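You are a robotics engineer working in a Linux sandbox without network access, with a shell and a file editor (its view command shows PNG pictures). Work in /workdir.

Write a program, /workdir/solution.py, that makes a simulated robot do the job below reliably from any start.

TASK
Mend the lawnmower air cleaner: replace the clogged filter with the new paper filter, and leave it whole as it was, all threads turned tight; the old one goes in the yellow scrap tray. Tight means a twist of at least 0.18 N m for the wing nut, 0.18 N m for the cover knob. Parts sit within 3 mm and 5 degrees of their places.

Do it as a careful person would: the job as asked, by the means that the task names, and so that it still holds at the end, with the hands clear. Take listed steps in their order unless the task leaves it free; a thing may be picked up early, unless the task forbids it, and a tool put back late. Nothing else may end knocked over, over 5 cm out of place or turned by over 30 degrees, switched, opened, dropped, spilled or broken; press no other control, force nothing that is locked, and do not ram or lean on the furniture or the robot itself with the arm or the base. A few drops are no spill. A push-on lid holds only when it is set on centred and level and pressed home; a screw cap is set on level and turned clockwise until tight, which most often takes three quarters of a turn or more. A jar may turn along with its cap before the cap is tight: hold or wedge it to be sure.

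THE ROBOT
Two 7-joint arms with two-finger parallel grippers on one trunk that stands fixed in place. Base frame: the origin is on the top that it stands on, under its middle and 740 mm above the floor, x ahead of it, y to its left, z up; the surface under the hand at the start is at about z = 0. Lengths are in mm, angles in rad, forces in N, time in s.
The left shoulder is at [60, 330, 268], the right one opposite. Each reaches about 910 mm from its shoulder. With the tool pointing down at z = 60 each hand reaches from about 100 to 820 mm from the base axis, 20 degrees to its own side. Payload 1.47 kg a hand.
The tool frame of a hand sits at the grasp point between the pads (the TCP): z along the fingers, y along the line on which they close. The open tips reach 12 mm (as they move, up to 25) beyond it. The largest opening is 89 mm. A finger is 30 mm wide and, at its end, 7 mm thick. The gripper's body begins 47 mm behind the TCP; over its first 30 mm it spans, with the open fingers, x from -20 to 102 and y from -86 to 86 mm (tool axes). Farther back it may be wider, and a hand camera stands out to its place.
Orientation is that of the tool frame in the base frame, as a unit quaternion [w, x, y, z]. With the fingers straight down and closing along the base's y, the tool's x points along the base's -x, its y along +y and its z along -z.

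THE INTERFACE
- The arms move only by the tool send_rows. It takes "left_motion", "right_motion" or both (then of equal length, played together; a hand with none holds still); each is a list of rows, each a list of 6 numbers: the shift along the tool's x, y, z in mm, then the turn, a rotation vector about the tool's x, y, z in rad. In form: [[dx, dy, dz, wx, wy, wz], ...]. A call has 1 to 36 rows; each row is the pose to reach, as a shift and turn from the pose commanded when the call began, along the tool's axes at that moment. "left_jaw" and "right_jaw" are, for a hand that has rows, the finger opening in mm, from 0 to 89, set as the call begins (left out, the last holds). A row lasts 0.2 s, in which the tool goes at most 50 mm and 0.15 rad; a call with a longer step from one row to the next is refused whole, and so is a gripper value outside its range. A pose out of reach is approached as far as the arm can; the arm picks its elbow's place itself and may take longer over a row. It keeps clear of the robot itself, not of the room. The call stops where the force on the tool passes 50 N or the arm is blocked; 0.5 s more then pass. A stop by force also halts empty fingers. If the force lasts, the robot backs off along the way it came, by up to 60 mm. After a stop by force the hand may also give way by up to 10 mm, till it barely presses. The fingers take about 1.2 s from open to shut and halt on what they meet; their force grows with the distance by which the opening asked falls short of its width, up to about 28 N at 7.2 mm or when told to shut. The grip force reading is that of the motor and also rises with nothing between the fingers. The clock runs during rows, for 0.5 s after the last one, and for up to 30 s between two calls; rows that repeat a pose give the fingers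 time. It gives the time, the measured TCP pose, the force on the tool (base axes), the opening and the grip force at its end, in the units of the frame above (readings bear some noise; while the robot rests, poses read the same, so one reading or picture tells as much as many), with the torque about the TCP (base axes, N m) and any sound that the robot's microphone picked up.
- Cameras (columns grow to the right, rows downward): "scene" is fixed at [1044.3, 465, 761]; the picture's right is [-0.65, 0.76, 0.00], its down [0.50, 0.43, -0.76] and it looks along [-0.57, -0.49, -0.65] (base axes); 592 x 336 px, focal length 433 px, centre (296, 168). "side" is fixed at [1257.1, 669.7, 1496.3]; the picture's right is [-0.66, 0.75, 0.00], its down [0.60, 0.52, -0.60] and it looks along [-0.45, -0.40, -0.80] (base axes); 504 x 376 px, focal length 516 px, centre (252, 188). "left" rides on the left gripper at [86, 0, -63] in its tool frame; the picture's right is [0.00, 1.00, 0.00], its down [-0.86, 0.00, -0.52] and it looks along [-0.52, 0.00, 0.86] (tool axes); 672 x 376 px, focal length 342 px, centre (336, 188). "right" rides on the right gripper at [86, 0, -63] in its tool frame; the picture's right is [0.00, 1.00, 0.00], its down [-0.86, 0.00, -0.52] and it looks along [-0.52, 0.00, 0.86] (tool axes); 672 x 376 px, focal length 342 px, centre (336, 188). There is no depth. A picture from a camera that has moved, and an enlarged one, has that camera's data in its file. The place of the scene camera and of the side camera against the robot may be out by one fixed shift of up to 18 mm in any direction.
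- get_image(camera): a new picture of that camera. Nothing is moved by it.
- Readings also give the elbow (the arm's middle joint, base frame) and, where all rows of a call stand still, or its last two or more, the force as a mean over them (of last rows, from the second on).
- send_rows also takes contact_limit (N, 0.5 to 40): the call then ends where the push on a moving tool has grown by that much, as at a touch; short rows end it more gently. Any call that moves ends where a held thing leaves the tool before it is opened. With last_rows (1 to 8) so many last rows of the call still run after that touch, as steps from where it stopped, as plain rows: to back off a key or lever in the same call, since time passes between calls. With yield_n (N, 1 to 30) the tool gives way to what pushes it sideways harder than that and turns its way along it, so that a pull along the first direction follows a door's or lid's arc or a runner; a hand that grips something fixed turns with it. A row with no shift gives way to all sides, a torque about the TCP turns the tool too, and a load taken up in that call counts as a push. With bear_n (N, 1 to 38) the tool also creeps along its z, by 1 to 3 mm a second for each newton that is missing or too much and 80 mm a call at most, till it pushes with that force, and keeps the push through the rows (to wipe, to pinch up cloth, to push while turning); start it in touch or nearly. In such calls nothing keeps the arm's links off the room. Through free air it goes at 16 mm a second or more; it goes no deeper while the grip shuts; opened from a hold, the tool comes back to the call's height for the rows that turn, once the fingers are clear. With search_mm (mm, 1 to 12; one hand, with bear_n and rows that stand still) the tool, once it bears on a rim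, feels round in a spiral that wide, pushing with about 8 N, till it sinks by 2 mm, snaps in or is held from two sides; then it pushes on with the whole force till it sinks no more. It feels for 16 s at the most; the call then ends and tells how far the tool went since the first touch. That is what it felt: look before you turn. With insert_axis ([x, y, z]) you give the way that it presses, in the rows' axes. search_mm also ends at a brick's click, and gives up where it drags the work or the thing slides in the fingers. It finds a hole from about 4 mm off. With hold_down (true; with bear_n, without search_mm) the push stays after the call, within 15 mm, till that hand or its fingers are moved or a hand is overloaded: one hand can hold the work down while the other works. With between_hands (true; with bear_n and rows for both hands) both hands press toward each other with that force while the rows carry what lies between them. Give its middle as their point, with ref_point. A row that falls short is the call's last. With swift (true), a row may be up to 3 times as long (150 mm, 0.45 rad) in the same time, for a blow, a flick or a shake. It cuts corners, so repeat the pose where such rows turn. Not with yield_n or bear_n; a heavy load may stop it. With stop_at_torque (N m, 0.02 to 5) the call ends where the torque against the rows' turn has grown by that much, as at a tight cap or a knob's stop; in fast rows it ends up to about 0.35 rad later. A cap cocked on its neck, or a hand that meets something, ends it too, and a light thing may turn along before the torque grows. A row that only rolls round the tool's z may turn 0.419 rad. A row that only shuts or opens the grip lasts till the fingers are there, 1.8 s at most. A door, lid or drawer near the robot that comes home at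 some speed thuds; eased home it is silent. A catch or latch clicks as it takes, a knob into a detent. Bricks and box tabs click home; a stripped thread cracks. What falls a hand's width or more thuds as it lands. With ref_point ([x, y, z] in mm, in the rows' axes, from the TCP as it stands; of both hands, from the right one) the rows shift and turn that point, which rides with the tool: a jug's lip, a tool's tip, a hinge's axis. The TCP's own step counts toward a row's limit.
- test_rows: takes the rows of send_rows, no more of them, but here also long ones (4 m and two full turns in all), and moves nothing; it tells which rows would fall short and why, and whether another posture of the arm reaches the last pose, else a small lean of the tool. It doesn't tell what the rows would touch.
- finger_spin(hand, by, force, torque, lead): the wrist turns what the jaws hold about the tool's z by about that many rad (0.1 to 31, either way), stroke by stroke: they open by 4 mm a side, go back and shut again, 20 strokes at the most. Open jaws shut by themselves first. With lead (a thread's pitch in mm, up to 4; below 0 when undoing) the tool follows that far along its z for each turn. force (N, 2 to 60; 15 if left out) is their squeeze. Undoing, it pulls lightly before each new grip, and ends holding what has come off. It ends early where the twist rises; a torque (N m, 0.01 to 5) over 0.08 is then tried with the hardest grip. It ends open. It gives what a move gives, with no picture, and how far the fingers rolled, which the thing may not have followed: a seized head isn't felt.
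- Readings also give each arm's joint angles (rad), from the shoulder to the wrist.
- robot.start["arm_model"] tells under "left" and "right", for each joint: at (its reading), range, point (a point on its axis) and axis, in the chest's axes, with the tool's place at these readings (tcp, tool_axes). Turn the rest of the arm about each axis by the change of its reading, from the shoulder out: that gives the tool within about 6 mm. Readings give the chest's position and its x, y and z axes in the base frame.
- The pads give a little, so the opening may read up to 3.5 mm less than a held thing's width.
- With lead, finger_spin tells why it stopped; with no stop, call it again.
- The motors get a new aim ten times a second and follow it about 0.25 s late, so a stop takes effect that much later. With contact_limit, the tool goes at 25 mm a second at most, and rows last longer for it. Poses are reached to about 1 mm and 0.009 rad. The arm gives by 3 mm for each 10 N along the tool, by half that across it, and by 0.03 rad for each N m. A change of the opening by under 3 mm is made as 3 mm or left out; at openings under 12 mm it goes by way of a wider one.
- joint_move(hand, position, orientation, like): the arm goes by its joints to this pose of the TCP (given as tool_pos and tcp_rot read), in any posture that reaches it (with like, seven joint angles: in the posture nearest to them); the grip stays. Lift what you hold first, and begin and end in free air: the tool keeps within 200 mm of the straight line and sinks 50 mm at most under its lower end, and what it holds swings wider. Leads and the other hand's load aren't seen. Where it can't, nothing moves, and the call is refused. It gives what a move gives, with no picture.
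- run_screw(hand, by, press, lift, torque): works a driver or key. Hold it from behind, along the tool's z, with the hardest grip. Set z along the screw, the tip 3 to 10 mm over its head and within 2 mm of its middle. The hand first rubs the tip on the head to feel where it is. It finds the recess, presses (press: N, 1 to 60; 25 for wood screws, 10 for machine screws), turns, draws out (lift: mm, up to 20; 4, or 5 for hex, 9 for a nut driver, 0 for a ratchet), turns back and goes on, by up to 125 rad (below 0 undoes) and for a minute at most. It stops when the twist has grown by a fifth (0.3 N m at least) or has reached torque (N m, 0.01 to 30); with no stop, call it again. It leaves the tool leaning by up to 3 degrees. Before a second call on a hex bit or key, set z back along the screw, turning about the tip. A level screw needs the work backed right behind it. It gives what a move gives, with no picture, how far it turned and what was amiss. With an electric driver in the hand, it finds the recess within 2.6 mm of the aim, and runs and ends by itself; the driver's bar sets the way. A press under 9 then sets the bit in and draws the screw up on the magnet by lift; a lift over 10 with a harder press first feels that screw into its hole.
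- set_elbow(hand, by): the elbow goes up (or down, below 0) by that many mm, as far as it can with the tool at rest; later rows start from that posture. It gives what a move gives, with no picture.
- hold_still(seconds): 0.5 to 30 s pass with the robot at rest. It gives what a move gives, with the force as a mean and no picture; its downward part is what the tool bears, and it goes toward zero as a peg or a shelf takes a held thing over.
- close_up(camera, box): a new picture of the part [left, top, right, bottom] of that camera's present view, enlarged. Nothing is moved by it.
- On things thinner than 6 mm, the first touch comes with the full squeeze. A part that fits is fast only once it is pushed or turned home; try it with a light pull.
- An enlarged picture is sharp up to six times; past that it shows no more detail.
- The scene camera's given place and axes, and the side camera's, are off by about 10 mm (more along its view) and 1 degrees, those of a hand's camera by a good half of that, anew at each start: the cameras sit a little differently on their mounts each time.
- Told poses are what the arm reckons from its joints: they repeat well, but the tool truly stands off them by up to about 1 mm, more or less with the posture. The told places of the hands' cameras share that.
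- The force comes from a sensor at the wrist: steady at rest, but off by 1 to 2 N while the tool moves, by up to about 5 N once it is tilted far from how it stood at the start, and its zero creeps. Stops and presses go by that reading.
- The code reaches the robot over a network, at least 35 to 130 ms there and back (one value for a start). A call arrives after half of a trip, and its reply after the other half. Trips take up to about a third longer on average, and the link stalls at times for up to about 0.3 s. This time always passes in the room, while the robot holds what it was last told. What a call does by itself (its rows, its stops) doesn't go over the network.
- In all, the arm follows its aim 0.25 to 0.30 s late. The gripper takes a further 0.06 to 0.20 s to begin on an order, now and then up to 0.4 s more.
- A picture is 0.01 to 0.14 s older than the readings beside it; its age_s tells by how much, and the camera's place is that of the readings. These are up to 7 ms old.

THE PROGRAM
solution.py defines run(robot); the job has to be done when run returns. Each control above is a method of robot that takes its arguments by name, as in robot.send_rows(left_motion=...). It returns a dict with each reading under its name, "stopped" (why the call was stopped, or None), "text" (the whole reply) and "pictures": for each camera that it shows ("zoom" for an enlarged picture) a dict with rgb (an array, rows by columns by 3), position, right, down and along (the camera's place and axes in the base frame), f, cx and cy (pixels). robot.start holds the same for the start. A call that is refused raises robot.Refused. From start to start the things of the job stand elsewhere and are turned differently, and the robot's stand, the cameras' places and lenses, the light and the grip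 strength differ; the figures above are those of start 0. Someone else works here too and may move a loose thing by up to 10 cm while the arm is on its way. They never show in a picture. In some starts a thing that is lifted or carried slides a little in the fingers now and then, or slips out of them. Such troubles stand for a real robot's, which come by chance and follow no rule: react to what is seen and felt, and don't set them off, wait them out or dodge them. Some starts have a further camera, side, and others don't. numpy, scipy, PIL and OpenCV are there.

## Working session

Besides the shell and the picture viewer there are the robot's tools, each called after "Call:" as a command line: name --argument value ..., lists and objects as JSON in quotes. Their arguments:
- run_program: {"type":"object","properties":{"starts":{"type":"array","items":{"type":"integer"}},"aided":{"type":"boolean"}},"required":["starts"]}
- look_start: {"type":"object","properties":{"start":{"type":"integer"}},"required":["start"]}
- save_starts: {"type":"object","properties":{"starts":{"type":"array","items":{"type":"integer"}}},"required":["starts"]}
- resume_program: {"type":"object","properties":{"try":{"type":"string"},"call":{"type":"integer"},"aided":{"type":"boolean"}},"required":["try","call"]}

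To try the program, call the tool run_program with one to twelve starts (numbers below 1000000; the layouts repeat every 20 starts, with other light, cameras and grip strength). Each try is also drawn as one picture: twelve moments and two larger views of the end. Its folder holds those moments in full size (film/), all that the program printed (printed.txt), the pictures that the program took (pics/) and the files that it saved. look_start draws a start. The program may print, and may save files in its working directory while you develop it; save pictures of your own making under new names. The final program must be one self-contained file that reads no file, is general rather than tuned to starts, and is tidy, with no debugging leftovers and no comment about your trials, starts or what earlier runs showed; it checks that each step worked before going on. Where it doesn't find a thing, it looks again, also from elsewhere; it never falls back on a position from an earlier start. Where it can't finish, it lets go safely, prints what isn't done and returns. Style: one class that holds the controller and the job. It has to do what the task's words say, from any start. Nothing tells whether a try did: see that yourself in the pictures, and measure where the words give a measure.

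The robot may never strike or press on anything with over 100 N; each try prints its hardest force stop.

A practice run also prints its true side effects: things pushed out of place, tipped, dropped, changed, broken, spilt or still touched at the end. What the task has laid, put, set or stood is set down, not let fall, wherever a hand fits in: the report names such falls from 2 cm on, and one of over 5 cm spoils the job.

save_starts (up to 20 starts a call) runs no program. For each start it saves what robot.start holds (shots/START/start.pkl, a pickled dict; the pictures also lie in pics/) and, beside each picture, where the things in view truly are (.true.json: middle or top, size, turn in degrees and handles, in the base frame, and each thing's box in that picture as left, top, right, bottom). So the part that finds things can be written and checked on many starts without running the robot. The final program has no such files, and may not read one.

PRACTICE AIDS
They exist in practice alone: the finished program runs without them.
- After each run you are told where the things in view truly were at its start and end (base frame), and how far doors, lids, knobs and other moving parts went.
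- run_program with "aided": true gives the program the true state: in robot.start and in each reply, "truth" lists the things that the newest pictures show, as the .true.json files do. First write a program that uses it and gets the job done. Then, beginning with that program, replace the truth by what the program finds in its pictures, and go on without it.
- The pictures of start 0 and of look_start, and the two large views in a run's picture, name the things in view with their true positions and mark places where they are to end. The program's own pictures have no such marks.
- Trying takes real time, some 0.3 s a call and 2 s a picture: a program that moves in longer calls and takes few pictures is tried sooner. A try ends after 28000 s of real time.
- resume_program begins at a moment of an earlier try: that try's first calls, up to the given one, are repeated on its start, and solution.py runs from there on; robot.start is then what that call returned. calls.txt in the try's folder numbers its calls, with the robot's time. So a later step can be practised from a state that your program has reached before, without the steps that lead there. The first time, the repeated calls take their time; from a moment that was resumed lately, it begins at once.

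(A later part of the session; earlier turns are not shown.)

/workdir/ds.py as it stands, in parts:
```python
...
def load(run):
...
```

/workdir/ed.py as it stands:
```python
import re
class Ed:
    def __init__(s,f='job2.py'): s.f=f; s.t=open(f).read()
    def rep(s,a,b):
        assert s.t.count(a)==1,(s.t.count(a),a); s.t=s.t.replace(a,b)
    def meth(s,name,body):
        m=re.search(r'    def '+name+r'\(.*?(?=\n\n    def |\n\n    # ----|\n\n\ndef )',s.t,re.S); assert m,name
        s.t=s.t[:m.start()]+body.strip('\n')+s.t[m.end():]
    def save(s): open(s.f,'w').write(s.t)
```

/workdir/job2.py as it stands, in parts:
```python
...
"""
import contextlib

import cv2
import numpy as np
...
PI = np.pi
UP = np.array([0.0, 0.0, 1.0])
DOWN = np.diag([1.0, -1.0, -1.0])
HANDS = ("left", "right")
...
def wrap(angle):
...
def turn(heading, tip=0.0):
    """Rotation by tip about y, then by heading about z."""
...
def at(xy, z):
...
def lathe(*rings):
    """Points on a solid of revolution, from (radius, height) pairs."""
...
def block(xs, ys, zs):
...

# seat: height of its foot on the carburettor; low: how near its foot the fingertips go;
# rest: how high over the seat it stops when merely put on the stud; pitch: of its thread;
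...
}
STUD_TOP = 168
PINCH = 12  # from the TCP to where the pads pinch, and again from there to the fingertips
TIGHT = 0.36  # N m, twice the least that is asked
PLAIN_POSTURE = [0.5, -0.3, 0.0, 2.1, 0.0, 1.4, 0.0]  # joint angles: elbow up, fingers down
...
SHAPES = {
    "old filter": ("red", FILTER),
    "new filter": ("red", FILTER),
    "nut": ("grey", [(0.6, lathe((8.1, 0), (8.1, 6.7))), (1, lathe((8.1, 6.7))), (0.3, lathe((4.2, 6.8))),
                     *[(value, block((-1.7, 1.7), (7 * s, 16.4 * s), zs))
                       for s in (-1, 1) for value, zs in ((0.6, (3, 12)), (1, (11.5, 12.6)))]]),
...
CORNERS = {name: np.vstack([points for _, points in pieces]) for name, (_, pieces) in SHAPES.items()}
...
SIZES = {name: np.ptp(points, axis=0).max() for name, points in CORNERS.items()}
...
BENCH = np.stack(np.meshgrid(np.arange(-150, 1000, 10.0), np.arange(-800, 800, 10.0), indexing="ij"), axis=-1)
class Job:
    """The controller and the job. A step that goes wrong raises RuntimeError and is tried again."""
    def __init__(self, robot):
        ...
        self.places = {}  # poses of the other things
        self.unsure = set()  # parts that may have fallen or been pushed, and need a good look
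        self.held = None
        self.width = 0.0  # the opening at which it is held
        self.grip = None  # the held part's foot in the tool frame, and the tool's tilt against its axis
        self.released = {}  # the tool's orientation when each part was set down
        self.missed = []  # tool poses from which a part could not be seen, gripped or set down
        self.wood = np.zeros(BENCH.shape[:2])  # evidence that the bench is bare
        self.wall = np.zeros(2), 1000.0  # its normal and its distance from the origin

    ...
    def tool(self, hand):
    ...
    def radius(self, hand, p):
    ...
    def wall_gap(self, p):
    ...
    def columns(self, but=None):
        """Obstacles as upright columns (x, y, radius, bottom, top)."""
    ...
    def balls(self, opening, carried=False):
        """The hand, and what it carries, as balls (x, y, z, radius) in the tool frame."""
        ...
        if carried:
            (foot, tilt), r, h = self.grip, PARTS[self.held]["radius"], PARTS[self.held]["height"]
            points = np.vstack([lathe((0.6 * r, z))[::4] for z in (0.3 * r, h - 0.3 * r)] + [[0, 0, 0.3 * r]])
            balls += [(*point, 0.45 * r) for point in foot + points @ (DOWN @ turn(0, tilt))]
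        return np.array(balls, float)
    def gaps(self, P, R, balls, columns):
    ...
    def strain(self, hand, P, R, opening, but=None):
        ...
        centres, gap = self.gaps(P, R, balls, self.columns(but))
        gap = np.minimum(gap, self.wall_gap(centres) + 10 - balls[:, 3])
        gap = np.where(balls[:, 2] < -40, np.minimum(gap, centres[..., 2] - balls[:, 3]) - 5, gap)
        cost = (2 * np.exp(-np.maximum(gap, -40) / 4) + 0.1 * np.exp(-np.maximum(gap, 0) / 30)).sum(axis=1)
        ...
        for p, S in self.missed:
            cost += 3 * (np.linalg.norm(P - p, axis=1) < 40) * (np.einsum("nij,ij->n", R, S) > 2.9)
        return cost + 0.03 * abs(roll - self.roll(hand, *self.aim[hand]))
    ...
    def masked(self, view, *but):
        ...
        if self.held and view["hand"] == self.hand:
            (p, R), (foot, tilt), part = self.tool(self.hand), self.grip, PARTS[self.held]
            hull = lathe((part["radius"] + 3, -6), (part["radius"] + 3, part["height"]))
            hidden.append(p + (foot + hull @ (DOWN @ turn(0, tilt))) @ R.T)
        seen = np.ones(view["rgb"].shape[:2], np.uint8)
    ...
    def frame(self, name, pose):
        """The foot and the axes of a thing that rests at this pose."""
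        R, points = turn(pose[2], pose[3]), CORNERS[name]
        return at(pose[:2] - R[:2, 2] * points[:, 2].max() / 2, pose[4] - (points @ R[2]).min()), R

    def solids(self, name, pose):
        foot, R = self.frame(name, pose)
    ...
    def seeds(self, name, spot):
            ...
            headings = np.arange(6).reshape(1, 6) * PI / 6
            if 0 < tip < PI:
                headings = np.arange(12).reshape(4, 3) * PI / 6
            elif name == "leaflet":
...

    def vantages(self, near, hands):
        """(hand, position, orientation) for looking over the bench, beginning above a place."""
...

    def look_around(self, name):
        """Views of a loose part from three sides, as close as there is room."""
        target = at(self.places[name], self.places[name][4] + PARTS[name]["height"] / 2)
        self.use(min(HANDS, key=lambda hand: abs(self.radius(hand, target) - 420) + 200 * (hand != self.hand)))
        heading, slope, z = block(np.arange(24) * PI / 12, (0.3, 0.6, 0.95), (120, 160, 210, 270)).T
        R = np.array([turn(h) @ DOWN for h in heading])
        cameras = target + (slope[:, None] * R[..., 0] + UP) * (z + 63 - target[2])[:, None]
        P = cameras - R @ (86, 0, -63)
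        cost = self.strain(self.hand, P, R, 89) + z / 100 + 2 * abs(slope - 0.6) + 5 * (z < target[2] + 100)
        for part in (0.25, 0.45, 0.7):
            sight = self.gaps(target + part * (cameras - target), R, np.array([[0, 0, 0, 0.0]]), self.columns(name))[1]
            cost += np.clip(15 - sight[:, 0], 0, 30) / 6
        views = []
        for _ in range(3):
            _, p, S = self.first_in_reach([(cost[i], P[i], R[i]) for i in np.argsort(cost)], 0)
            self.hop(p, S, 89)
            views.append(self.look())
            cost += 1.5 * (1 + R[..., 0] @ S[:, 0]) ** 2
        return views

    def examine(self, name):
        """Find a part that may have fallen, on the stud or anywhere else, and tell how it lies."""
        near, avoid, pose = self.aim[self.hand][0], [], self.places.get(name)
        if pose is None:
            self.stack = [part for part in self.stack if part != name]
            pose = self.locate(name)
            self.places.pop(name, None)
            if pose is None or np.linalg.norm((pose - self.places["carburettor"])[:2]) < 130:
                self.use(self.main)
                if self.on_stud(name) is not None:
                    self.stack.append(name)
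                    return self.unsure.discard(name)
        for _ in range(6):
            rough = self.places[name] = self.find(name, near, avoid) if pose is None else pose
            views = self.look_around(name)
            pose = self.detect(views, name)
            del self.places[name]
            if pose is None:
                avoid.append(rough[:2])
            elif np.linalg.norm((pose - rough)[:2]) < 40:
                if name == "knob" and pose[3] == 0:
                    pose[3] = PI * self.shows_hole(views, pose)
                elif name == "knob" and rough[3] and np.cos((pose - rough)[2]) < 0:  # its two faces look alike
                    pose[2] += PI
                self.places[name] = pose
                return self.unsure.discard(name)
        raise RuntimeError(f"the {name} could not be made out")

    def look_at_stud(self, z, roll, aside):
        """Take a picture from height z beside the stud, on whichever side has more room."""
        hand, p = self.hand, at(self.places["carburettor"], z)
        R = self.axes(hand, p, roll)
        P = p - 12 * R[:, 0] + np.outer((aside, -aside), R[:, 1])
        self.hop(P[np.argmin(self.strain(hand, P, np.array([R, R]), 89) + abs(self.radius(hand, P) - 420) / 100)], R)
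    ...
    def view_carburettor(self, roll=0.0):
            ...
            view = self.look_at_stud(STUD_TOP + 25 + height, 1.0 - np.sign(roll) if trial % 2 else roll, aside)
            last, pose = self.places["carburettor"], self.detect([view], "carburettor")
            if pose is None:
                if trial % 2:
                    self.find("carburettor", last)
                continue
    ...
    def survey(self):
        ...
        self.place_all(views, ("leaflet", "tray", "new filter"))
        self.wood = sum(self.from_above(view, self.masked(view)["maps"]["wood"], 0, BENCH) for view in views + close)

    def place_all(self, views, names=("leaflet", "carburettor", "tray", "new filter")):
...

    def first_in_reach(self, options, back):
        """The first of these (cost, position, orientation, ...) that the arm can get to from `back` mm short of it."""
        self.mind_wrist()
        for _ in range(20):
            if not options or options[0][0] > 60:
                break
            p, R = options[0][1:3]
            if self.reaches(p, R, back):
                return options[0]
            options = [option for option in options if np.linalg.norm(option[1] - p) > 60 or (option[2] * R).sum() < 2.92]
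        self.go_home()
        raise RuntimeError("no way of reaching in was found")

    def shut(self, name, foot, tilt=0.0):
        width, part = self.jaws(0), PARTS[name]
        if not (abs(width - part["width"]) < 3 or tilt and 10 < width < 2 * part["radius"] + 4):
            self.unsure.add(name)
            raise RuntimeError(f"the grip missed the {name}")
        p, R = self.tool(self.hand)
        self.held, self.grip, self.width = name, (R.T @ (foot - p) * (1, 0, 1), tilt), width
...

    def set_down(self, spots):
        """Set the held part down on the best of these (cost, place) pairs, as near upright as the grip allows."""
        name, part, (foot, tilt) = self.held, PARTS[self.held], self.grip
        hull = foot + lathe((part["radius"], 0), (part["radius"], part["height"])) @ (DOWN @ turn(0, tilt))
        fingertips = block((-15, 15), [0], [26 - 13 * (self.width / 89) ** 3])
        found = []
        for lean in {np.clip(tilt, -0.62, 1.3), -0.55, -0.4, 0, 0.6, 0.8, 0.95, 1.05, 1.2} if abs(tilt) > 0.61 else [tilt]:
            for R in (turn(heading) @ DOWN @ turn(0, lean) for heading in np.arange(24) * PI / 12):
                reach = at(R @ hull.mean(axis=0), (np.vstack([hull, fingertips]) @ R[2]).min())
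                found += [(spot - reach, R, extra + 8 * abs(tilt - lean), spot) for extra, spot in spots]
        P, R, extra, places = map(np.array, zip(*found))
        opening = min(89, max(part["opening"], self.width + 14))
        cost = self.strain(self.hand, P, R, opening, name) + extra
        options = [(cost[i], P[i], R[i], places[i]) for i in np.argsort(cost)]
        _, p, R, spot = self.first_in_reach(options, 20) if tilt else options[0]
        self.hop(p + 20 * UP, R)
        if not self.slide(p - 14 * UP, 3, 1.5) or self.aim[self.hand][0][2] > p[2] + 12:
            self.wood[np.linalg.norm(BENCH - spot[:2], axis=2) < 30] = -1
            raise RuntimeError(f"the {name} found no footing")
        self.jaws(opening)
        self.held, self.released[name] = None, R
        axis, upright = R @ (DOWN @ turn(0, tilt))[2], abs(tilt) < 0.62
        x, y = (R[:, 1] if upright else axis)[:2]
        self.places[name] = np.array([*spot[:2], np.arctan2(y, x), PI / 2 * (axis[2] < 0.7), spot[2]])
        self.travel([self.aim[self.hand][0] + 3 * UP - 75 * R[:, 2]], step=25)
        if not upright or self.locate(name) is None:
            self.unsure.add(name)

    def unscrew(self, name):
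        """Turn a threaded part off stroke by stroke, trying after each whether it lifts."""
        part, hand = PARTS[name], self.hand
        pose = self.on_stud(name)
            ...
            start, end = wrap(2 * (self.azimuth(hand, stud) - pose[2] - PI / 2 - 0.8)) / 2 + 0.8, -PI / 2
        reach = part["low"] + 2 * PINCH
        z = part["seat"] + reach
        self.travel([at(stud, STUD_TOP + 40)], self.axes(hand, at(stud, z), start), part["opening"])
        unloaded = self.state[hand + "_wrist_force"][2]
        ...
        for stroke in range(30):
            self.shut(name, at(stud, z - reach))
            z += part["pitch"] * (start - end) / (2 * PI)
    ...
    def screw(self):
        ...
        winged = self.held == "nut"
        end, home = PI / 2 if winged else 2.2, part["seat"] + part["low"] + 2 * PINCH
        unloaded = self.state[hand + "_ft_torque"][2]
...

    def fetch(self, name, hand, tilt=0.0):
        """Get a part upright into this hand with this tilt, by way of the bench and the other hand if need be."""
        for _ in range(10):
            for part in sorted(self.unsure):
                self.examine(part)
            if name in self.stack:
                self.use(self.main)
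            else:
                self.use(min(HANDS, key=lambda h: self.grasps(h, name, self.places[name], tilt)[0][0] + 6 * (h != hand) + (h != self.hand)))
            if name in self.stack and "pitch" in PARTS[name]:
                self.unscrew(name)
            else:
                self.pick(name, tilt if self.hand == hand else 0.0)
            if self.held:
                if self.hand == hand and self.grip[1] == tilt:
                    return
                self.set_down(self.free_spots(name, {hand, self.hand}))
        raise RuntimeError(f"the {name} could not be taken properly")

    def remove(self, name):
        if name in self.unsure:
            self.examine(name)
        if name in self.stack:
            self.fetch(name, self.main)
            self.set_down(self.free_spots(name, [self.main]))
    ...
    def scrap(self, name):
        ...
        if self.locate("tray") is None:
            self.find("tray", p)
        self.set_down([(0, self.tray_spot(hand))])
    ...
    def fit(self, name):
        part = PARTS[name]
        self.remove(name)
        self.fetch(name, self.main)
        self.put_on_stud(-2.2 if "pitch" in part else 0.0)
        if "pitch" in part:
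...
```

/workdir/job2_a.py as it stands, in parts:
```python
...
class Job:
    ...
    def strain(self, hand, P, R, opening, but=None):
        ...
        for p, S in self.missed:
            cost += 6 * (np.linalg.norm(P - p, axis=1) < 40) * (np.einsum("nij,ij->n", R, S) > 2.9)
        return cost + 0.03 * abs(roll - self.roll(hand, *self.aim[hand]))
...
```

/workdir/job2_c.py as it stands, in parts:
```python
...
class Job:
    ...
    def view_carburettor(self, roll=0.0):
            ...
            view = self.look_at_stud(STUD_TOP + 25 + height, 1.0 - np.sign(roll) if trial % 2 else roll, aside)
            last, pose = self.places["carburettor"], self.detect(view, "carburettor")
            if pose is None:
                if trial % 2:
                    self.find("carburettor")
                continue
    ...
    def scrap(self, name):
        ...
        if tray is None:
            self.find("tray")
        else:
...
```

```bash
cd /workdir && cp job2.py job2_f.py && cat > p6.py <<'EOF'
from ed import Ed
import re
e=Ed()
e.rep('import contextlib\n','import contextlib\nimport itertools\n')
a=e.t.index('# seat: height of its foot'); b=e.t.index('STUD_TOP = 168')
e.t=e.t[:a]+'''# seat: height of its foot on the carburettor; rest: how high over the seat it stops when merely put on the stud;
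# width: where it is gripped for fitting; pitch: of its thread; tips: how far its axis can be from upright once it has fallen.
PARTS = {
    "old filter": dict(radius=28, height=52, seat=78, rest=0, width=56, opening=74, tips=[PI / 2]),
    "new filter": dict(radius=28, height=52, seat=78, rest=0, width=56, opening=78, tips=[PI / 2]),
    "nut": dict(radius=17, height=14, seat=130, rest=7.5, width=15.6, opening=46, pitch=1.25, tips=[PI / 2, -PI / 2, 2.29, PI]),
    "cover": dict(radius=38.5, height=82, seat=72, rest=0, width=47.6, opening=68, tips=[PI / 2, PI]),
    "knob": dict(radius=17, height=19, seat=154, rest=4.6, width=33.5, opening=48, pitch=1.0, tips=[PI / 2]),
}
# Ways to grip a part, the one for fitting it first: the jaws' directions, how high on it they pinch, and its width there.
RING, ENDS = lathe((1, 0)), np.array([UP, -UP])
GRIPS = {
    "old filter": [(RING, 45, 56), (ENDS, 26, 52)],
    "new filter": [(RING, 41, 56), (ENDS, 26, 52)],
    "nut": [(RING[::16], 7, 15.6), (RING[8::16], 8, 34), (ENDS, 7, 14)],
    "cover": [(RING, 76, 47.6), (RING[::2], 20, 76.5), (RING[::2], 45, 76.5)],
    "knob": [(RING, 9.5, 33.5), (ENDS, 9.5, 19)],
}
'''+e.t[b:]
e.rep('''PINCH = 12  # from the TCP to where the pads pinch, and again from there to the fingertips
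''','''FINGER = 24  # from the TCP to the fingertips
CLEAR = 2.3  # how far the fingertips stay above what a low part stands on
''')
e.rep('''        self.unsure = set()  # parts that may have fallen or been pushed, and need a good look
''','''        self.unsure = {}  # parts that may have fallen or been pushed, and where they were then
''')
e.rep('''        self.grip = None  # the held part's foot in the tool frame, and the tool's tilt against its axis
''','''        self.grip = None  # the held part's foot and axes in the tool frame
        self.true_grip = False  # whether it is held as was meant, and not just somehow
''')
e.rep('''        self.wood = np.zeros(BENCH.shape[:2])''','''        self.first_views = []  # the bench before any part was moved
        self.wood = np.zeros(BENCH.shape[:2])''')
e.rep('''            (foot, tilt), r, h = self.grip, PARTS[self.held]["radius"], PARTS[self.held]["height"]''','''            (foot, axes), r, h = self.grip, PARTS[self.held]["radius"], PARTS[self.held]["height"]''')
e.rep('''foot + points @ (DOWN @ turn(0, tilt))]''','''foot + points @ axes.T]''')
e.rep('''        gap = np.minimum(gap, self.wall_gap(centres) + 10 - balls[:, 3])
''','''        gap = np.minimum(gap, np.minimum(self.wall_gap(centres) + 10, 800 - abs(centres[..., 1])) - balls[:, 3])
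''')
e.rep('cost += 3 * (np.linalg.norm(P - p, axis=1) < 40)','cost += 6 * (np.linalg.norm(P - p, axis=1) < 40)')
e.rep('''            (p, R), (foot, tilt), part = self.tool''','''            (p, R), (foot, axes), part = self.tool''')
e.rep('''(foot + hull @ (DOWN @ turn(0, tilt))) @ R.T''','''(foot + hull @ axes.T) @ R.T''')
e.rep('''        R, points = turn(pose[2], pose[3]), CORNERS[name]
''','''        R, points = turn(pose[2], pose[3]), CORNERS[name]
        if name == "nut" and abs(pose[3]) == PI / 2:  # it rolls onto one wing or the other
            R = R @ turn(0.37 * np.sign(pose[3]))
''')
e.rep('            if 0 < tip < PI:\n','            if tip % PI:\n')
e.meth('detect','''
    def fits(self, views, name, groups, tries=1):
        """(likeness, edge fit, pose) of the best matches from groups of seeds. What was there all along counts against them."""
        matches = [found for seeds in groups for found in self.match(views, name, seeds, tries)]
        results = []
        for likeness, pose in sorted(matches, key=lambda found: -found[0])[:4 * len(views)]:
            before = [self.likeness(view, SHAPES[name][0], self.pieces(name, pose)) for view in self.first_views if name in PARTS]
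            before = max(0, np.median([value for value in before if value] or [0]))
            results.append((likeness / len(views) - 2 * before, *self.pinpoint(views, name, pose)))
        self.note(name, results)
        return results

    def best(self, results):
        """The best of such fits, as (score, pose)."""
        return max(((likeness + 2 * edges, pose) for likeness, edges, pose in results), key=lambda result: result[0], default=(0, None))

    def detect(self, view, name):
        """The pose of a known thing in a view, or None: first where it was last seen, then anywhere."""
        views, last = [self.masked(view, name)], self.places[name]
        least = {"nut": (0.08, 0.22), "tray": (0.2, 0.08)}.get(name, (0.2, 0.17))
        headings = np.arange(6) * PI / 6 if name == "nut" and not last[3] else [0]
        there = [[last + [x, y, a, 0, 0] for x, y, _ in block((-0.1, 0, 0.1), (-0.1, 0, 0.1), [0]) * SIZES[name] for a in headings]]
        anywhere = [seeds for spot in self.blobs(views, name)[:8] for seeds in self.seeds(name, spot)]
        for groups in (there, anywhere):
            results = [fit for fit in self.fits(views, name, groups, 2) if fit[0] > least[0] and fit[1] > least[1]]
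            if results:
                return self.best(results)[1]
        return None
''')
e.t=re.sub(r'    def convincing\(self.*?\n\n','',e.t,count=1,flags=re.S)
e.meth('vantages','''
    def tour(self, near):
        """Yields views of the bench from one place after another, beginning above this one."""
        stops = []
        for hand in [self.hand] if self.held else HANDS:
            shoulder = self.shoulder[hand][:2]
            out = near[:2] - shoulder
            spots = [shoulder + out * np.clip(1, 300 / np.linalg.norm(out), 560 / np.linalg.norm(out))]
            spots += [shoulder + r * turn(a)[:2, 0] for r in (330, 560) for a in (-0.9, 0, 0.9)]
            stops += [(np.linalg.norm(spot - near[:2]) + 250 * (hand != self.hand), hand, at(spot, 320), roll)
                      for k, spot in enumerate(spots) for roll in ((1.6, -1.6) if k else (1.6, 0, -1.6))]
        for _, hand, p, roll in sorted(stops, key=lambda stop: stop[0]):
            R = self.axes(hand, p, roll)
            if self.strain(hand, p[None], R[None], 89)[0] < 3 and self.wall_gap(p) > 130 and abs(p[1]) < 600:
                self.use(hand)
                self.mind_wrist()
                if self.reaches(p, R, 0):
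                    self.hop(p, R, None if self.held else 89)
                    yield self.look()
''')
e.meth('find','''
    def find(self, name):
        """Look from elsewhere for a thing that isn't where it was."""
        for view in self.tour(self.places[name]):
            if self.locate(name, view) is not None:
                return
        raise RuntimeError(f"the {name} is nowhere to be seen")
''')
e.meth('locate','''
    def locate(self, name, view=None):
        """Look for a thing from where the hand is, and note its pose."""
        pose = self.detect(view or self.look(), name)
        if pose is not None:
            self.places[name] = pose
        return pose

    def doubt(self, name):
        self.unsure.setdefault(name, self.aim[self.hand][0])

    def sightings(self, views, name, checked):
        """The (score, pose) of what looks like a lost part in each of these views, but for spots already checked."""
        found = []
        for view in (self.masked(view, name) for view in views):
            spots = [spot for spot in self.blobs([view], name) if np.linalg.norm(spot - self.unsure[name][:2]) < 450
                     and all(np.linalg.norm(spot - other) > 25 for other in checked)]
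            found += [self.best(self.fits([view], name, self.seeds(name, spot))) for spot in spots[:5]]
        return found
''')
e.meth('look_around','''
    def look_around(self, name):
        """Views of a loose part from three sides that are open, as close as there is room."""
        target = at(self.places[name], self.places[name][4] + PARTS[name]["height"] / 2)
        self.use(min(HANDS, key=lambda hand: abs(self.radius(hand, target) - 420) + 200 * (hand != self.hand)))
        heading, slope, z = block(np.arange(24) * PI / 12, (0.3, 0.6, 0.95), (120, 160, 210, 270)).T
        R = np.array([turn(h) @ DOWN for h in heading])
        rays = slope[:, None] * R[..., 0] + UP
        P = target + rays * (z + 63 - target[2])[:, None] - R @ (86, 0, -63)
        cost = self.strain(self.hand, P, R, 89) + z / 100 + 2 * abs(slope - 0.6) + 5 * (z < target[2] + 100)
        sight = [self.gaps(target + rise * rays, R, np.zeros((1, 4)), self.columns(name))[1][:, 0] for rise in range(12, 160, 7)]
        cost += np.clip(14 - np.min(sight, axis=0), 0, 25) * 0.8
        views = []
        for _ in range(3):
            option = self.first_in_reach([(cost[i], P[i], R[i]) for i in np.argsort(cost)], 0)
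            if option:
                self.hop(*option[1:], 89)
                views.append(self.look())
                cost += 1.5 * (1 + R[..., 0] @ option[2][:, 0]) ** 2 + 3 * (R[..., 0] @ option[2][:, 0] > 0.9)
        return views

    def make_out(self, views, name, rough):
        """The pose of a part near a rough one, from close views; None if it isn't there."""
        views = [self.masked(view, name) for view in views]
        spots = [rough[:2]] + [spot for spot in self.blobs(views, name) if 8 < np.linalg.norm(spot - rough[:2]) < 40][:1]
        score, pose = self.best(self.fits(views, name, [seeds for spot in spots for seeds in self.seeds(name, spot)]))
        if score < 0.46:
            return None
        if name == "knob" and pose[3] == 0:
            pose[3] = PI * self.shows_hole(views, pose)
        elif name == "knob" and rough[3] and np.cos((pose - rough)[2]) < 0:  # on its side, its two faces look alike
            pose[2] += PI
        return pose
''')
e.meth('examine','''
    def examine(self, name):
        """Find a part that may have fallen, on the stud or anywhere else, and tell how it lies."""
        checked = []
        if name in self.places:
            sightings = [(1.0, self.places.pop(name))]
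        else:
            self.stack = [part for part in self.stack if part != name]
            first = self.look()
            self.use(self.main)
            if self.on_stud(name) is not None:
                self.stack.append(name)
                del self.unsure[name]
                return
            sightings = self.sightings([first], name, checked)
        tour = self.tour(self.unsure[name])
        for bar in 0.3 + 0.55 * 0.85 ** np.arange(24):
            score, rough = max(sightings, key=lambda sighting: sighting[0], default=(0, None))
            if score < bar:
                sightings += self.sightings(itertools.islice(tour, 1), name, checked)
                continue
            self.places[name] = rough
            views = self.look_around(name)
            pose = self.make_out(views, name, rough) if views else None
            if pose is not None:
                self.places[name] = pose
                del self.unsure[name]
                return
            del self.places[name]
            checked.append(rough[:2])
            sightings = [other for other in sightings + self.sightings(views, name, checked) if np.linalg.norm((other[1] - rough)[:2]) > 25]
        raise RuntimeError(f"the {name} is nowhere to be seen")
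''')
e.rep('self.detect([view], "carburettor")','self.detect(view, "carburettor")')
e.rep('self.find("carburettor", last)','self.find("carburettor")')
e.rep('self.find("tray", p)','self.find("tray")')
e.rep('''        self.wood = sum(self.from_above(view, self.masked(view)["maps"]["wood"], 0, BENCH) for view in views + close)
''','''        self.first_views = [self.masked(view) for view in views + close]
        self.wood = sum(self.from_above(view, view["maps"]["wood"], 0, BENCH) for view in self.first_views)
''')
e.t=re.sub(r'    def pinch_height\(self.*?\n\n','',e.t,count=1,flags=re.S)
e.meth('grasps','''
    def pinches(self, name, pose, wanted):
        """Yields (cost, position, orientation, width, whether it is the grip wanted, foot, axes) for a part at this pose.

        The hand may lean about the line on which its jaws close, and take the part with the middle or an edge of its pads.
        """
        for end in [pose, pose + (0, 0, PI, 0, 0)] if pose[3] and "filter" in name else [pose]:
            foot, axes = self.frame(name, end)
            for k, (lines, height, width) in enumerate(GRIPS[name]):
                for y, lean in itertools.product(lines @ axes.T, {wanted, -0.55, -0.3, 0, 0.3, 0.6, 0.95}):
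                    if abs(y[2]) > 0.5:
                        continue
                    y = y * (1, 1, name != "nut")
                    R = turn(np.arctan2(-y[0], y[1])) @ cv2.Rodrigues(np.arcsin(y[2]) * np.eye(3)[0])[0] @ turn(0, PI + lean)
                    (x_up, y_up, z_up), (across, _, along) = R[2].round(6), axes[:, 2] @ R
                    neck = name == "cover" and k == 0
                    if z_up > -0.55 or neck and along > 0.01:
                        continue
                    pinch = foot + axes[:, 2] * (64 - 12 * along + 15 * abs(across) if neck else height)
                    tilt = np.arctan2(across, -along)
                    left_over = np.arccos(min(1, np.hypot(across, along)) * np.cos(tilt - np.clip(tilt, -0.62, 1.05)))
                    for edge in [0] if neck else (0, 10, -10):
                        true = k == 0 and not pose[3] and lean == wanted and not edge
                        room = pinch[2] - pose[4] - (CLEAR if true else 1.2) - 15 * abs(x_up) - edge * x_up - abs(y_up) * (width / 2 + 17)
                        depth = min(12 if width < 60 else 20, room / -z_up)
                        if depth > 2:
                            cost = 4 * (not true) + 5 * left_over + 3 * abs(y_up) + 0.15 * abs(edge) + 0.3 * max(0, 8 - depth)
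                            yield cost, pinch - R @ (edge, 0, FINGER - depth), R, width, true, foot, axes

    def grasps(self, hand, name, pose, wanted):
        """(cost, position, orientation, opening, whether it is the grip wanted, foot, axes) for this hand, best first."""
        cost, P, R, widths, *rest = map(np.array, zip(*self.pinches(name, pose, wanted)))
        if name in self.released:
            cost -= 0.3 * (np.einsum("nij,ij->n", R, self.released[name]) > 2.98)
        options = []
        for width in np.unique(widths):
            these = np.flatnonzero(widths == width)
            for opening in {min(89, width + 20), width + 9}:
                total = cost[these] + 0.25 * (width + 20 - opening) + self.strain(hand, P[these], R[these], opening, name)
                options += [(value, P[i], R[i], opening, *(column[i] for column in rest)) for value, i in zip(total, these)]
        return sorted(options, key=lambda option: option[0])
''')
e.meth('first_in_reach','''
    def first_in_reach(self, options, back):
        """The first of these (cost, position, orientation, ...) that the arm can get to from `back` mm short of it, or None."""
        self.mind_wrist()
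        for _ in range(20):
            if not options or options[0][0] > 70:
                break
            p, R = options[0][1:3]
            if self.reaches(p, R, back):
                return options[0]
            self.missed.append((p, R))
            options = [option for option in options if np.linalg.norm(option[1] - p) > 60 or (option[2] * R).sum() < 2.92]
        self.go_home()
        return None
''')
e.meth('shut','''
    def shut(self, name, foot, axes, true=True):
        width, part = self.jaws(0), PARTS[name]
        if abs(width - part["width"]) > 3 if true else width < 8:
            self.doubt(name)
            raise RuntimeError(f"the grip missed the {name}")
        p, R = self.tool(self.hand)
        foot, axes = R.T @ (foot - p), R.T @ axes
        foot[1] = -axes[1, 2] * part["height"] / 2
        self.held, self.grip, self.width, self.true_grip = name, (foot, axes), width, true
''')
e.meth('pick','''
    def pick(self, name, wanted, just_examined):
        """Pick up a part that is not screwed on, looking once more just before the hand goes in."""
        hand, on_stud = self.hand, name in self.stack
        for _ in range(6):
            pose = self.on_stud(name) if on_stud else self.places[name]
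            if pose is None:
                return self.doubt(name)
            option = self.first_in_reach(self.grasps(hand, name, pose, wanted), 45)
            if option is None:
                raise RuntimeError(f"no way of reaching the {name} was found")
            _, p, R, opening, true, foot, axes = option
            self.hop(p - 45 * R[:, 2], R, opening)
            self.released[name] = R
            now = pose if on_stud or just_examined and not true else self.locate(name)
            if now is None and not just_examined:
                return self.doubt(name)
            if now is None:
                now, true = pose, False
            turned = 0 if self.round(name, now) else abs(wrap(2 * (now - pose)[2])) / 2
            if np.linalg.norm((now - pose)[[0, 1, 4]]) < 4.5 and turned < 0.12:
                break
        else:
            true = False
        p, foot = p + at(now - pose, 0), foot + at(now - pose, 0)
        self.travel([p - 45 * R[:, 2]])
        self.missed.append((p, R))
        if self.slide(p, 6, 3) and np.linalg.norm(self.aim[hand][0] - p) > (2 if true else 5):
            if not on_stud:
                self.doubt(name)
            raise RuntimeError(f"the fingers touched something on the way to the {name}")
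        self.shut(name, foot, axes, true)
        self.lift(on_stud)
''')
e.meth('set_down','''
    def set_down(self, spots):
        """Set the held part down on the best of these (cost, place) pairs, as near upright as the grip allows."""
        name, part, (foot, axes) = self.held, PARTS[self.held], self.grip
        hull = foot + CORNERS[name] @ axes.T
        outline = np.vstack([hull, block((-15, 15), [0], [26 - 13 * (self.width / 89) ** 3])])
        tilt, upright, found = np.arctan2(axes[0, 2], -axes[2, 2]), axes[2, 2] < -0.81, []
        for lean in [tilt] if upright else {np.clip(tilt, -0.62, 1.3), -0.55, -0.4, 0, 0.6, 0.8, 0.95, 1.05, 1.2}:
            for R in (turn(heading, PI + lean) for heading in np.arange(24) * PI / 12):
                reach = at(R @ (foot + axes[:, 2] * part["height"] / 2), (outline @ R[2]).min())
                found += [(spot - reach, R, extra + 8 * np.arccos(min(1, R[2] @ axes[:, 2])), spot) for extra, spot in spots]
        P, R, extra, places = map(np.array, zip(*found))
        opening = min(89, max(part["opening"], self.width + 14))
        cost = self.strain(self.hand, P, R, opening, name) + extra
        options = [(cost[i], P[i], R[i], places[i]) for i in np.argsort(cost)]
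        option = self.first_in_reach(options, 20) if options[0][2][2, 2] > -0.99 else options[0]
        if option is None:
            raise RuntimeError(f"no way of setting the {name} down was found")
        _, p, R, spot = option
        self.hop(p + 20 * UP, R)
        if not self.slide(p - 14 * UP, 3, 1.5) or self.aim[self.hand][0][2] > p[2] + 12:
            self.wood[np.linalg.norm(BENCH - spot[:2], axis=2) < 30] = -1
            raise RuntimeError(f"the {name} found no footing")
        self.jaws(opening)
        self.held, self.released[name] = None, R
        x, y, _ = R @ axes[:, 0 if upright else 2]
        self.places[name] = np.array([*spot[:2], np.arctan2(y, x), PI / 2 * (R[2] @ axes[:, 2] < 0.7), spot[2]])
        self.travel([self.aim[self.hand][0] + 3 * UP - 75 * R[:, 2]], step=25)
        if not upright or name in self.unsure or self.locate(name) is None:
            self.unsure[name] = spot
''')
e.rep('''        if pose is None:
            return self.unsure.add(name)
        stud, start''','''        if pose is None:
            return self.doubt(name)
        stud, start''')
e.rep('''        reach = part["low"] + 2 * PINCH
        z = part["seat"] + reach
''','''        z = part["seat"] + CLEAR + FINGER
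''')
e.rep('self.shut(name, at(stud, z - reach))','self.shut(name, at(stud, z - CLEAR - FINGER), self.aim[hand][1] @ DOWN @ turn(PI / 2))')
e.rep('part["seat"] + part["low"] + 2 * PINCH','part["seat"] + CLEAR + FINGER')
e.rep('''            self.unsure.add(name)
            self.width = self.jaws(0)
            if self.width > 10:''','''            self.doubt(name)
            self.width = self.jaws(0)
            if self.width > 8:''')
e.meth('fetch','''
    def fetch(self, name, hand, tilt=0.0):
        """Get a part upright into this hand with this tilt, by way of the bench and the other hand if need be."""
        for _ in range(10):
            doubtful = sorted(self.unsure)
            for part in doubtful:
                self.examine(part)
            if name in self.stack:
                self.use(self.main)
            else:
                self.use(min(HANDS, key=lambda h: self.grasps(h, name, self.places[name], tilt)[0][0] + 6 * (h != hand) + (h != self.hand)))
            if name in self.stack and "pitch" in PARTS[name]:
                self.unscrew(name)
            else:
                self.pick(name, tilt if self.hand == hand else 0.0, name in doubtful)
            if self.held:
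                if self.hand == hand and self.true_grip:
                    return
                self.set_down(self.free_spots(name, {hand, self.hand}))
        raise RuntimeError(f"the {name} could not be taken properly")
''')
e.meth('remove','''
    def remove(self, name):
        self.fetch(name, self.main)
        self.set_down(self.free_spots(name, [self.main]))
''')
e.rep('''        self.remove(name)
        self.fetch(name, self.main)
        self.put_on_stud''','''        if name in self.unsure and name not in self.places:
            self.examine(name)
        if name in self.stack:
            self.remove(name)
        self.fetch(name, self.main)
        self.put_on_stud''')
e.save()
EOF
python p6.py && grep -n "unsure\.\(add\|discard\)\|PINCH\|\"low\"\|convincing" job2.py; cat > o_gr.py <<'EOF'
from crop import *
import importlib,job2_f
def show(j,name,pose,n=3,wanted=0.0):
    j.places[name]=np.array(pose,float)
    for h in HANDS:
        j.hand=h; t0=time.time(); g=j.grasps(h,name,j.places[name],wanted)
        for o in g[:n]: a=o[2].T@o[6][:,2]; print(' ',name,h,round(o[0],1),np.round(o[1],1),'z',np.round(o[2][:,2],2),'axis',np.round(a,2),o[3],o[4],'roll',round(j.roll(h,o[1],o[2]),2),len(g),round(time.time()-t0,2))
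def at_(run,n):
    d=ds.load(run); j=mk(int(run.split('start')[1])); e=[e for e in d if e['n']<=n][-1]; restore(j,e); j.unsure={}; print(run,n); return j
j=at_('031_start9',133); show(j,'cover',[458,176,np.radians(275),PI/2,0])
j=at_('031_start10',79); show(j,'knob',[336,83,PI/2,PI/2,0],2);show(j,'knob',[336,76,0,PI/2,0],2)
j=at_('031_start4',491); show(j,'nut',[291,228,np.radians(187),2.29,0],2)
j=at_('031_start1',366); show(j,'nut',[386,95,np.radians(65),0,9.6],2)
j=at_('031_start12',703); show(j,'nut',[347,193,np.radians(-37),2.29,0],2); show(j,'nut',[450,0,0.7,PI/2,0],2);  show(j,'nut',[450,0,0.7,PI,0],2)
print('normal'); o=job2_f.Job(Fake(j.robot.start)); 
for name in PARTS:
    j.places.pop('nut',0); P=dict(j.places); show(j,name,[420,-60,0.3,0,0],1)
    for k in ('places','stack','wall','aim','state'): setattr(o,k,getattr(j,k))
    g=o.grasps('right',name,j.places[name],0.0)[0]; print('    old',round(g[0],1),np.round(g[1],1)); j.places=P
show(j,'old filter',[228,14,0,0,78],1,0.3)
EOF
python o_gr.py
```

```text
031_start9 133
  cover left 12.7 [459.8 200.5  47.6] z [-0.34 -0.33 -0.88] axis [ 0.96 -0.    0.3 ] 89 False roll 1.29 450 0.04
  cover left 13.5 [458.8 197.2  44.5] z [-0.38 -0.03 -0.92] axis [-1. -0.  0.] 89 False roll -1.92 450 0.04
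  cover left 13.7 [459.8 200.5  47.6] z [-0.34 -0.33 -0.88] axis [ 0.96 -0.    0.3 ] 85.5 False roll 1.29 450 0.04
  cover right 20.7 [455.6 202.9  47. ] z [-0.05  0.56 -0.83] axis [-0.83 -0.   -0.56] 89 False roll -0.85 450 0.04
  cover right 23.2 [455.4 205.3  44.9] z [-0.03  0.29 -0.96] axis [-0.96 -0.   -0.3 ] 89 False roll -0.79 450 0.04
  cover right 24.8 [455.6 202.9  47. ] z [-0.05  0.56 -0.83] axis [-0.83 -0.   -0.56] 85.5 False roll -0.85 450 0.04
031_start10 79
  knob left 14.1 [336.   73.   28.6] z [-0. -0. -1.] axis [ 1. -0. -0.] 53.5 False roll -2.32 232 0.03
  knob left 14.2 [336.   73.   28.6] z [ 0.  0. -1.] axis [-1.  0.  0.] 53.5 False roll 0.82 232 0.03
  knob right 12.1 [336.   73.   28.6] z [-0. -0. -1.] axis [ 1. -0. -0.] 53.5 False roll -0.6 232 0.02
  knob right 12.5 [333.1  73.   31.3] z [ 0.2  -0.   -0.98] axis [ 1. -0. -0.] 53.5 False roll -0.53 232 0.02
  knob left 14.7 [336.   66.   28.6] z [ 0.  0. -1.] axis [-0. -1. -0.] 39.0 False roll 0.81 232 0.02
  knob left 14.7 [336.   61.8  28.6] z [ 0.    0.3  -0.96] axis [-0. -1. -0.] 39.0 False roll 0.7 232 0.02
  knob right 14.7 [336.   61.8  28.6] z [-0.    0.3  -0.96] axis [-0.  1. -0.] 39.0 False roll -0.69 232 0.02
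  knob right 14.7 [336.   66.   28.6] z [ 0. -0. -1.] axis [-0.  1. -0.] 39.0 False roll -0.61 232 0.02
031_start4 491
  nut left 17.8 [280.3 226.7  25.2] z [-0. -0. -1.] axis [-0.75 -0.    0.66] 54 False roll -0.56 20 0.01
  nut left 20.4 [280.3 226.7  25.2] z [-0. -0. -1.] axis [-0.75 -0.    0.66] 43 False roll -0.56 20 0.01
  nut right 15.7 [280.3 226.7  25.2] z [ 0.  0. -1.] axis [0.75 0.   0.66] 54 False roll -2.07 20 0.01
  nut right 17.8 [280.3 226.7  25.2] z [-0. -0. -1.] axis [-0.75 -0.    0.66] 54 False roll 1.07 20 0.01
031_start1 366
  nut left 1021.6 [396.2  90.2  37. ] z [-0.74  0.34 -0.58] axis [ 0.81  0.   -0.58] 24.6 False roll 3.01 72 0.01
  nut left 2414.9 [389.   93.6  39.1] z [-0.51  0.24 -0.83] axis [ 0.56  0.   -0.83] 24.6 False roll 3.0 72 0.01
  nut right 928.2 [396.2  90.2  37. ] z [-0.74  0.34 -0.58] axis [ 0.81  0.   -0.58] 24.6 False roll -2.08 72 0.01
  nut right 2315.3 [389.   93.6  39.1] z [-0.51  0.24 -0.83] axis [ 0.56  0.   -0.83] 24.6 False roll -1.99 72 0.01
031_start12 703
  nut left 48.1 [355.6 186.5  25.2] z [-0.  0. -1.] axis [0.75 0.   0.66] 54 False roll 0.19 20 0.01
  nut left 56.4 [355.6 186.5  25.2] z [-0.  0. -1.] axis [0.75 0.   0.66] 43 False roll 0.19 20 0.01
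  nut right 48.1 [355.6 186.5  25.2] z [-0.  0. -1.] axis [0.75 0.   0.66] 54 False roll 1.7 20 0.01
  nut right 56.4 [355.6 186.5  25.2] z [-0.  0. -1.] axis [0.75 0.   0.66] 43 False roll 1.7 20 0.01
  nut left 7.9 [450.8   0.6  25.2] z [-0. -0. -1.] axis [ 1. -0. -0.] 54 False roll -1.4 80 0.01
  nut left 8.6 [455.6   4.7  28.6] z [-0.23 -0.19 -0.96] axis [ 0.96 -0.   -0.3 ] 54 False roll -1.28 80 0.02
  nut right 7.9 [450.8   0.6  25.2] z [-0. -0. -1.] axis [ 1. -0. -0.] 54 False roll 0.0 80 0.01
  nut right 8.6 [455.6   4.7  28.6] z [-0.23 -0.19 -0.96] axis [ 0.96 -0.   -0.3 ] 54 False roll 0.0 80 0.01
  nut left 16.3 [448.   -1.7  29.5] z [ 0.4   0.34 -0.85] axis [0.52 0.   0.85] 54.0 False roll 1.53 60 0.01
  nut left 16.3 [450.    0.   25.2] z [-0. -0. -1.] axis [0. 0. 1.] 54.0 False roll -1.4 60 0.01
  nut right 15.7 [448.7   1.6  29.5] z [ 0.34 -0.4  -0.85] axis [0.52 0.   0.85] 35.6 False roll -1.36 60 0.01
  nut right 15.7 [450.    0.   25.2] z [ 0. -0. -1.] axis [0. 0. 1.] 35.6 False roll -1.57 60 0.01
normal
  old filter left 0.8 [420.  -60.   57.1] z [ 0.  0. -1.] axis [-0.  0. -1.] 76 True roll 2.21 1152 0.09
  old filter right 0.6 [420.  -60.   57.1] z [ 0. -0. -1.] axis [-0.  0. -1.] 76 True roll -1.82 1152 0.09
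    old 0.6 [420.  -60.   57.1]
  new filter left 0.9 [420.  -60.   53.1] z [ 0.  0. -1.] axis [-0.  0. -1.] 76 True roll 2.21 1152 0.08
  new filter right 0.6 [420.  -60.   53.1] z [ 0. -0. -1.] axis [-0.  0. -1.] 76 True roll -1.82 1152 0.09
    old 0.6 [420.  -60.   53.1]
  nut left 7.2 [413.9 -61.9  28.6] z [ 0.28  0.09 -0.96] axis [ 0.3   0.   -0.96] 54.0 False roll -1.24 72 0.01
  nut right 1.8 [420.  -60.   26.3] z [ 0. -0. -1.] axis [-0.  0. -1.] 35.6 True roll -1.23 72 0.01
    old 1.0 [420.  -60.   26.3]
  cover left 0.4 [420.  -60.   88.1] z [-0. -0. -1.] axis [-0.  0. -1.] 67.6 True roll -0.93 1504 0.12
  cover right 0.4 [420.  -60.   88.1] z [ 0. -0. -1.] axis [-0.  0. -1.] 67.6 True roll -1.62 1504 0.13
    old 0.4 [420.  -60.   88.1]
  knob left 1.8 [420.  -60.   26.3] z [ 0.  0. -1.] axis [-0.  0. -1.] 53.5 True roll 2.21 640 0.06
  knob right 1.2 [420.  -60.   26.3] z [ 0. -0. -1.] axis [-0.  0. -1.] 53.5 True roll -1.62 640 0.05
    old 0.9 [420.  -60.   26.3]
  old filter left 1.2 [225.5  11.5 134.6] z [ 0.21  0.21 -0.96] axis [ 0.3   0.   -0.96] 76 True roll -2.03 1152 0.09
  old filter right 1.2 [225.5  16.5 134.6] z [ 0.21 -0.21 -0.96] axis [ 0.3   0.   -0.96] 76 True roll 2.05 1152 0.09
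```

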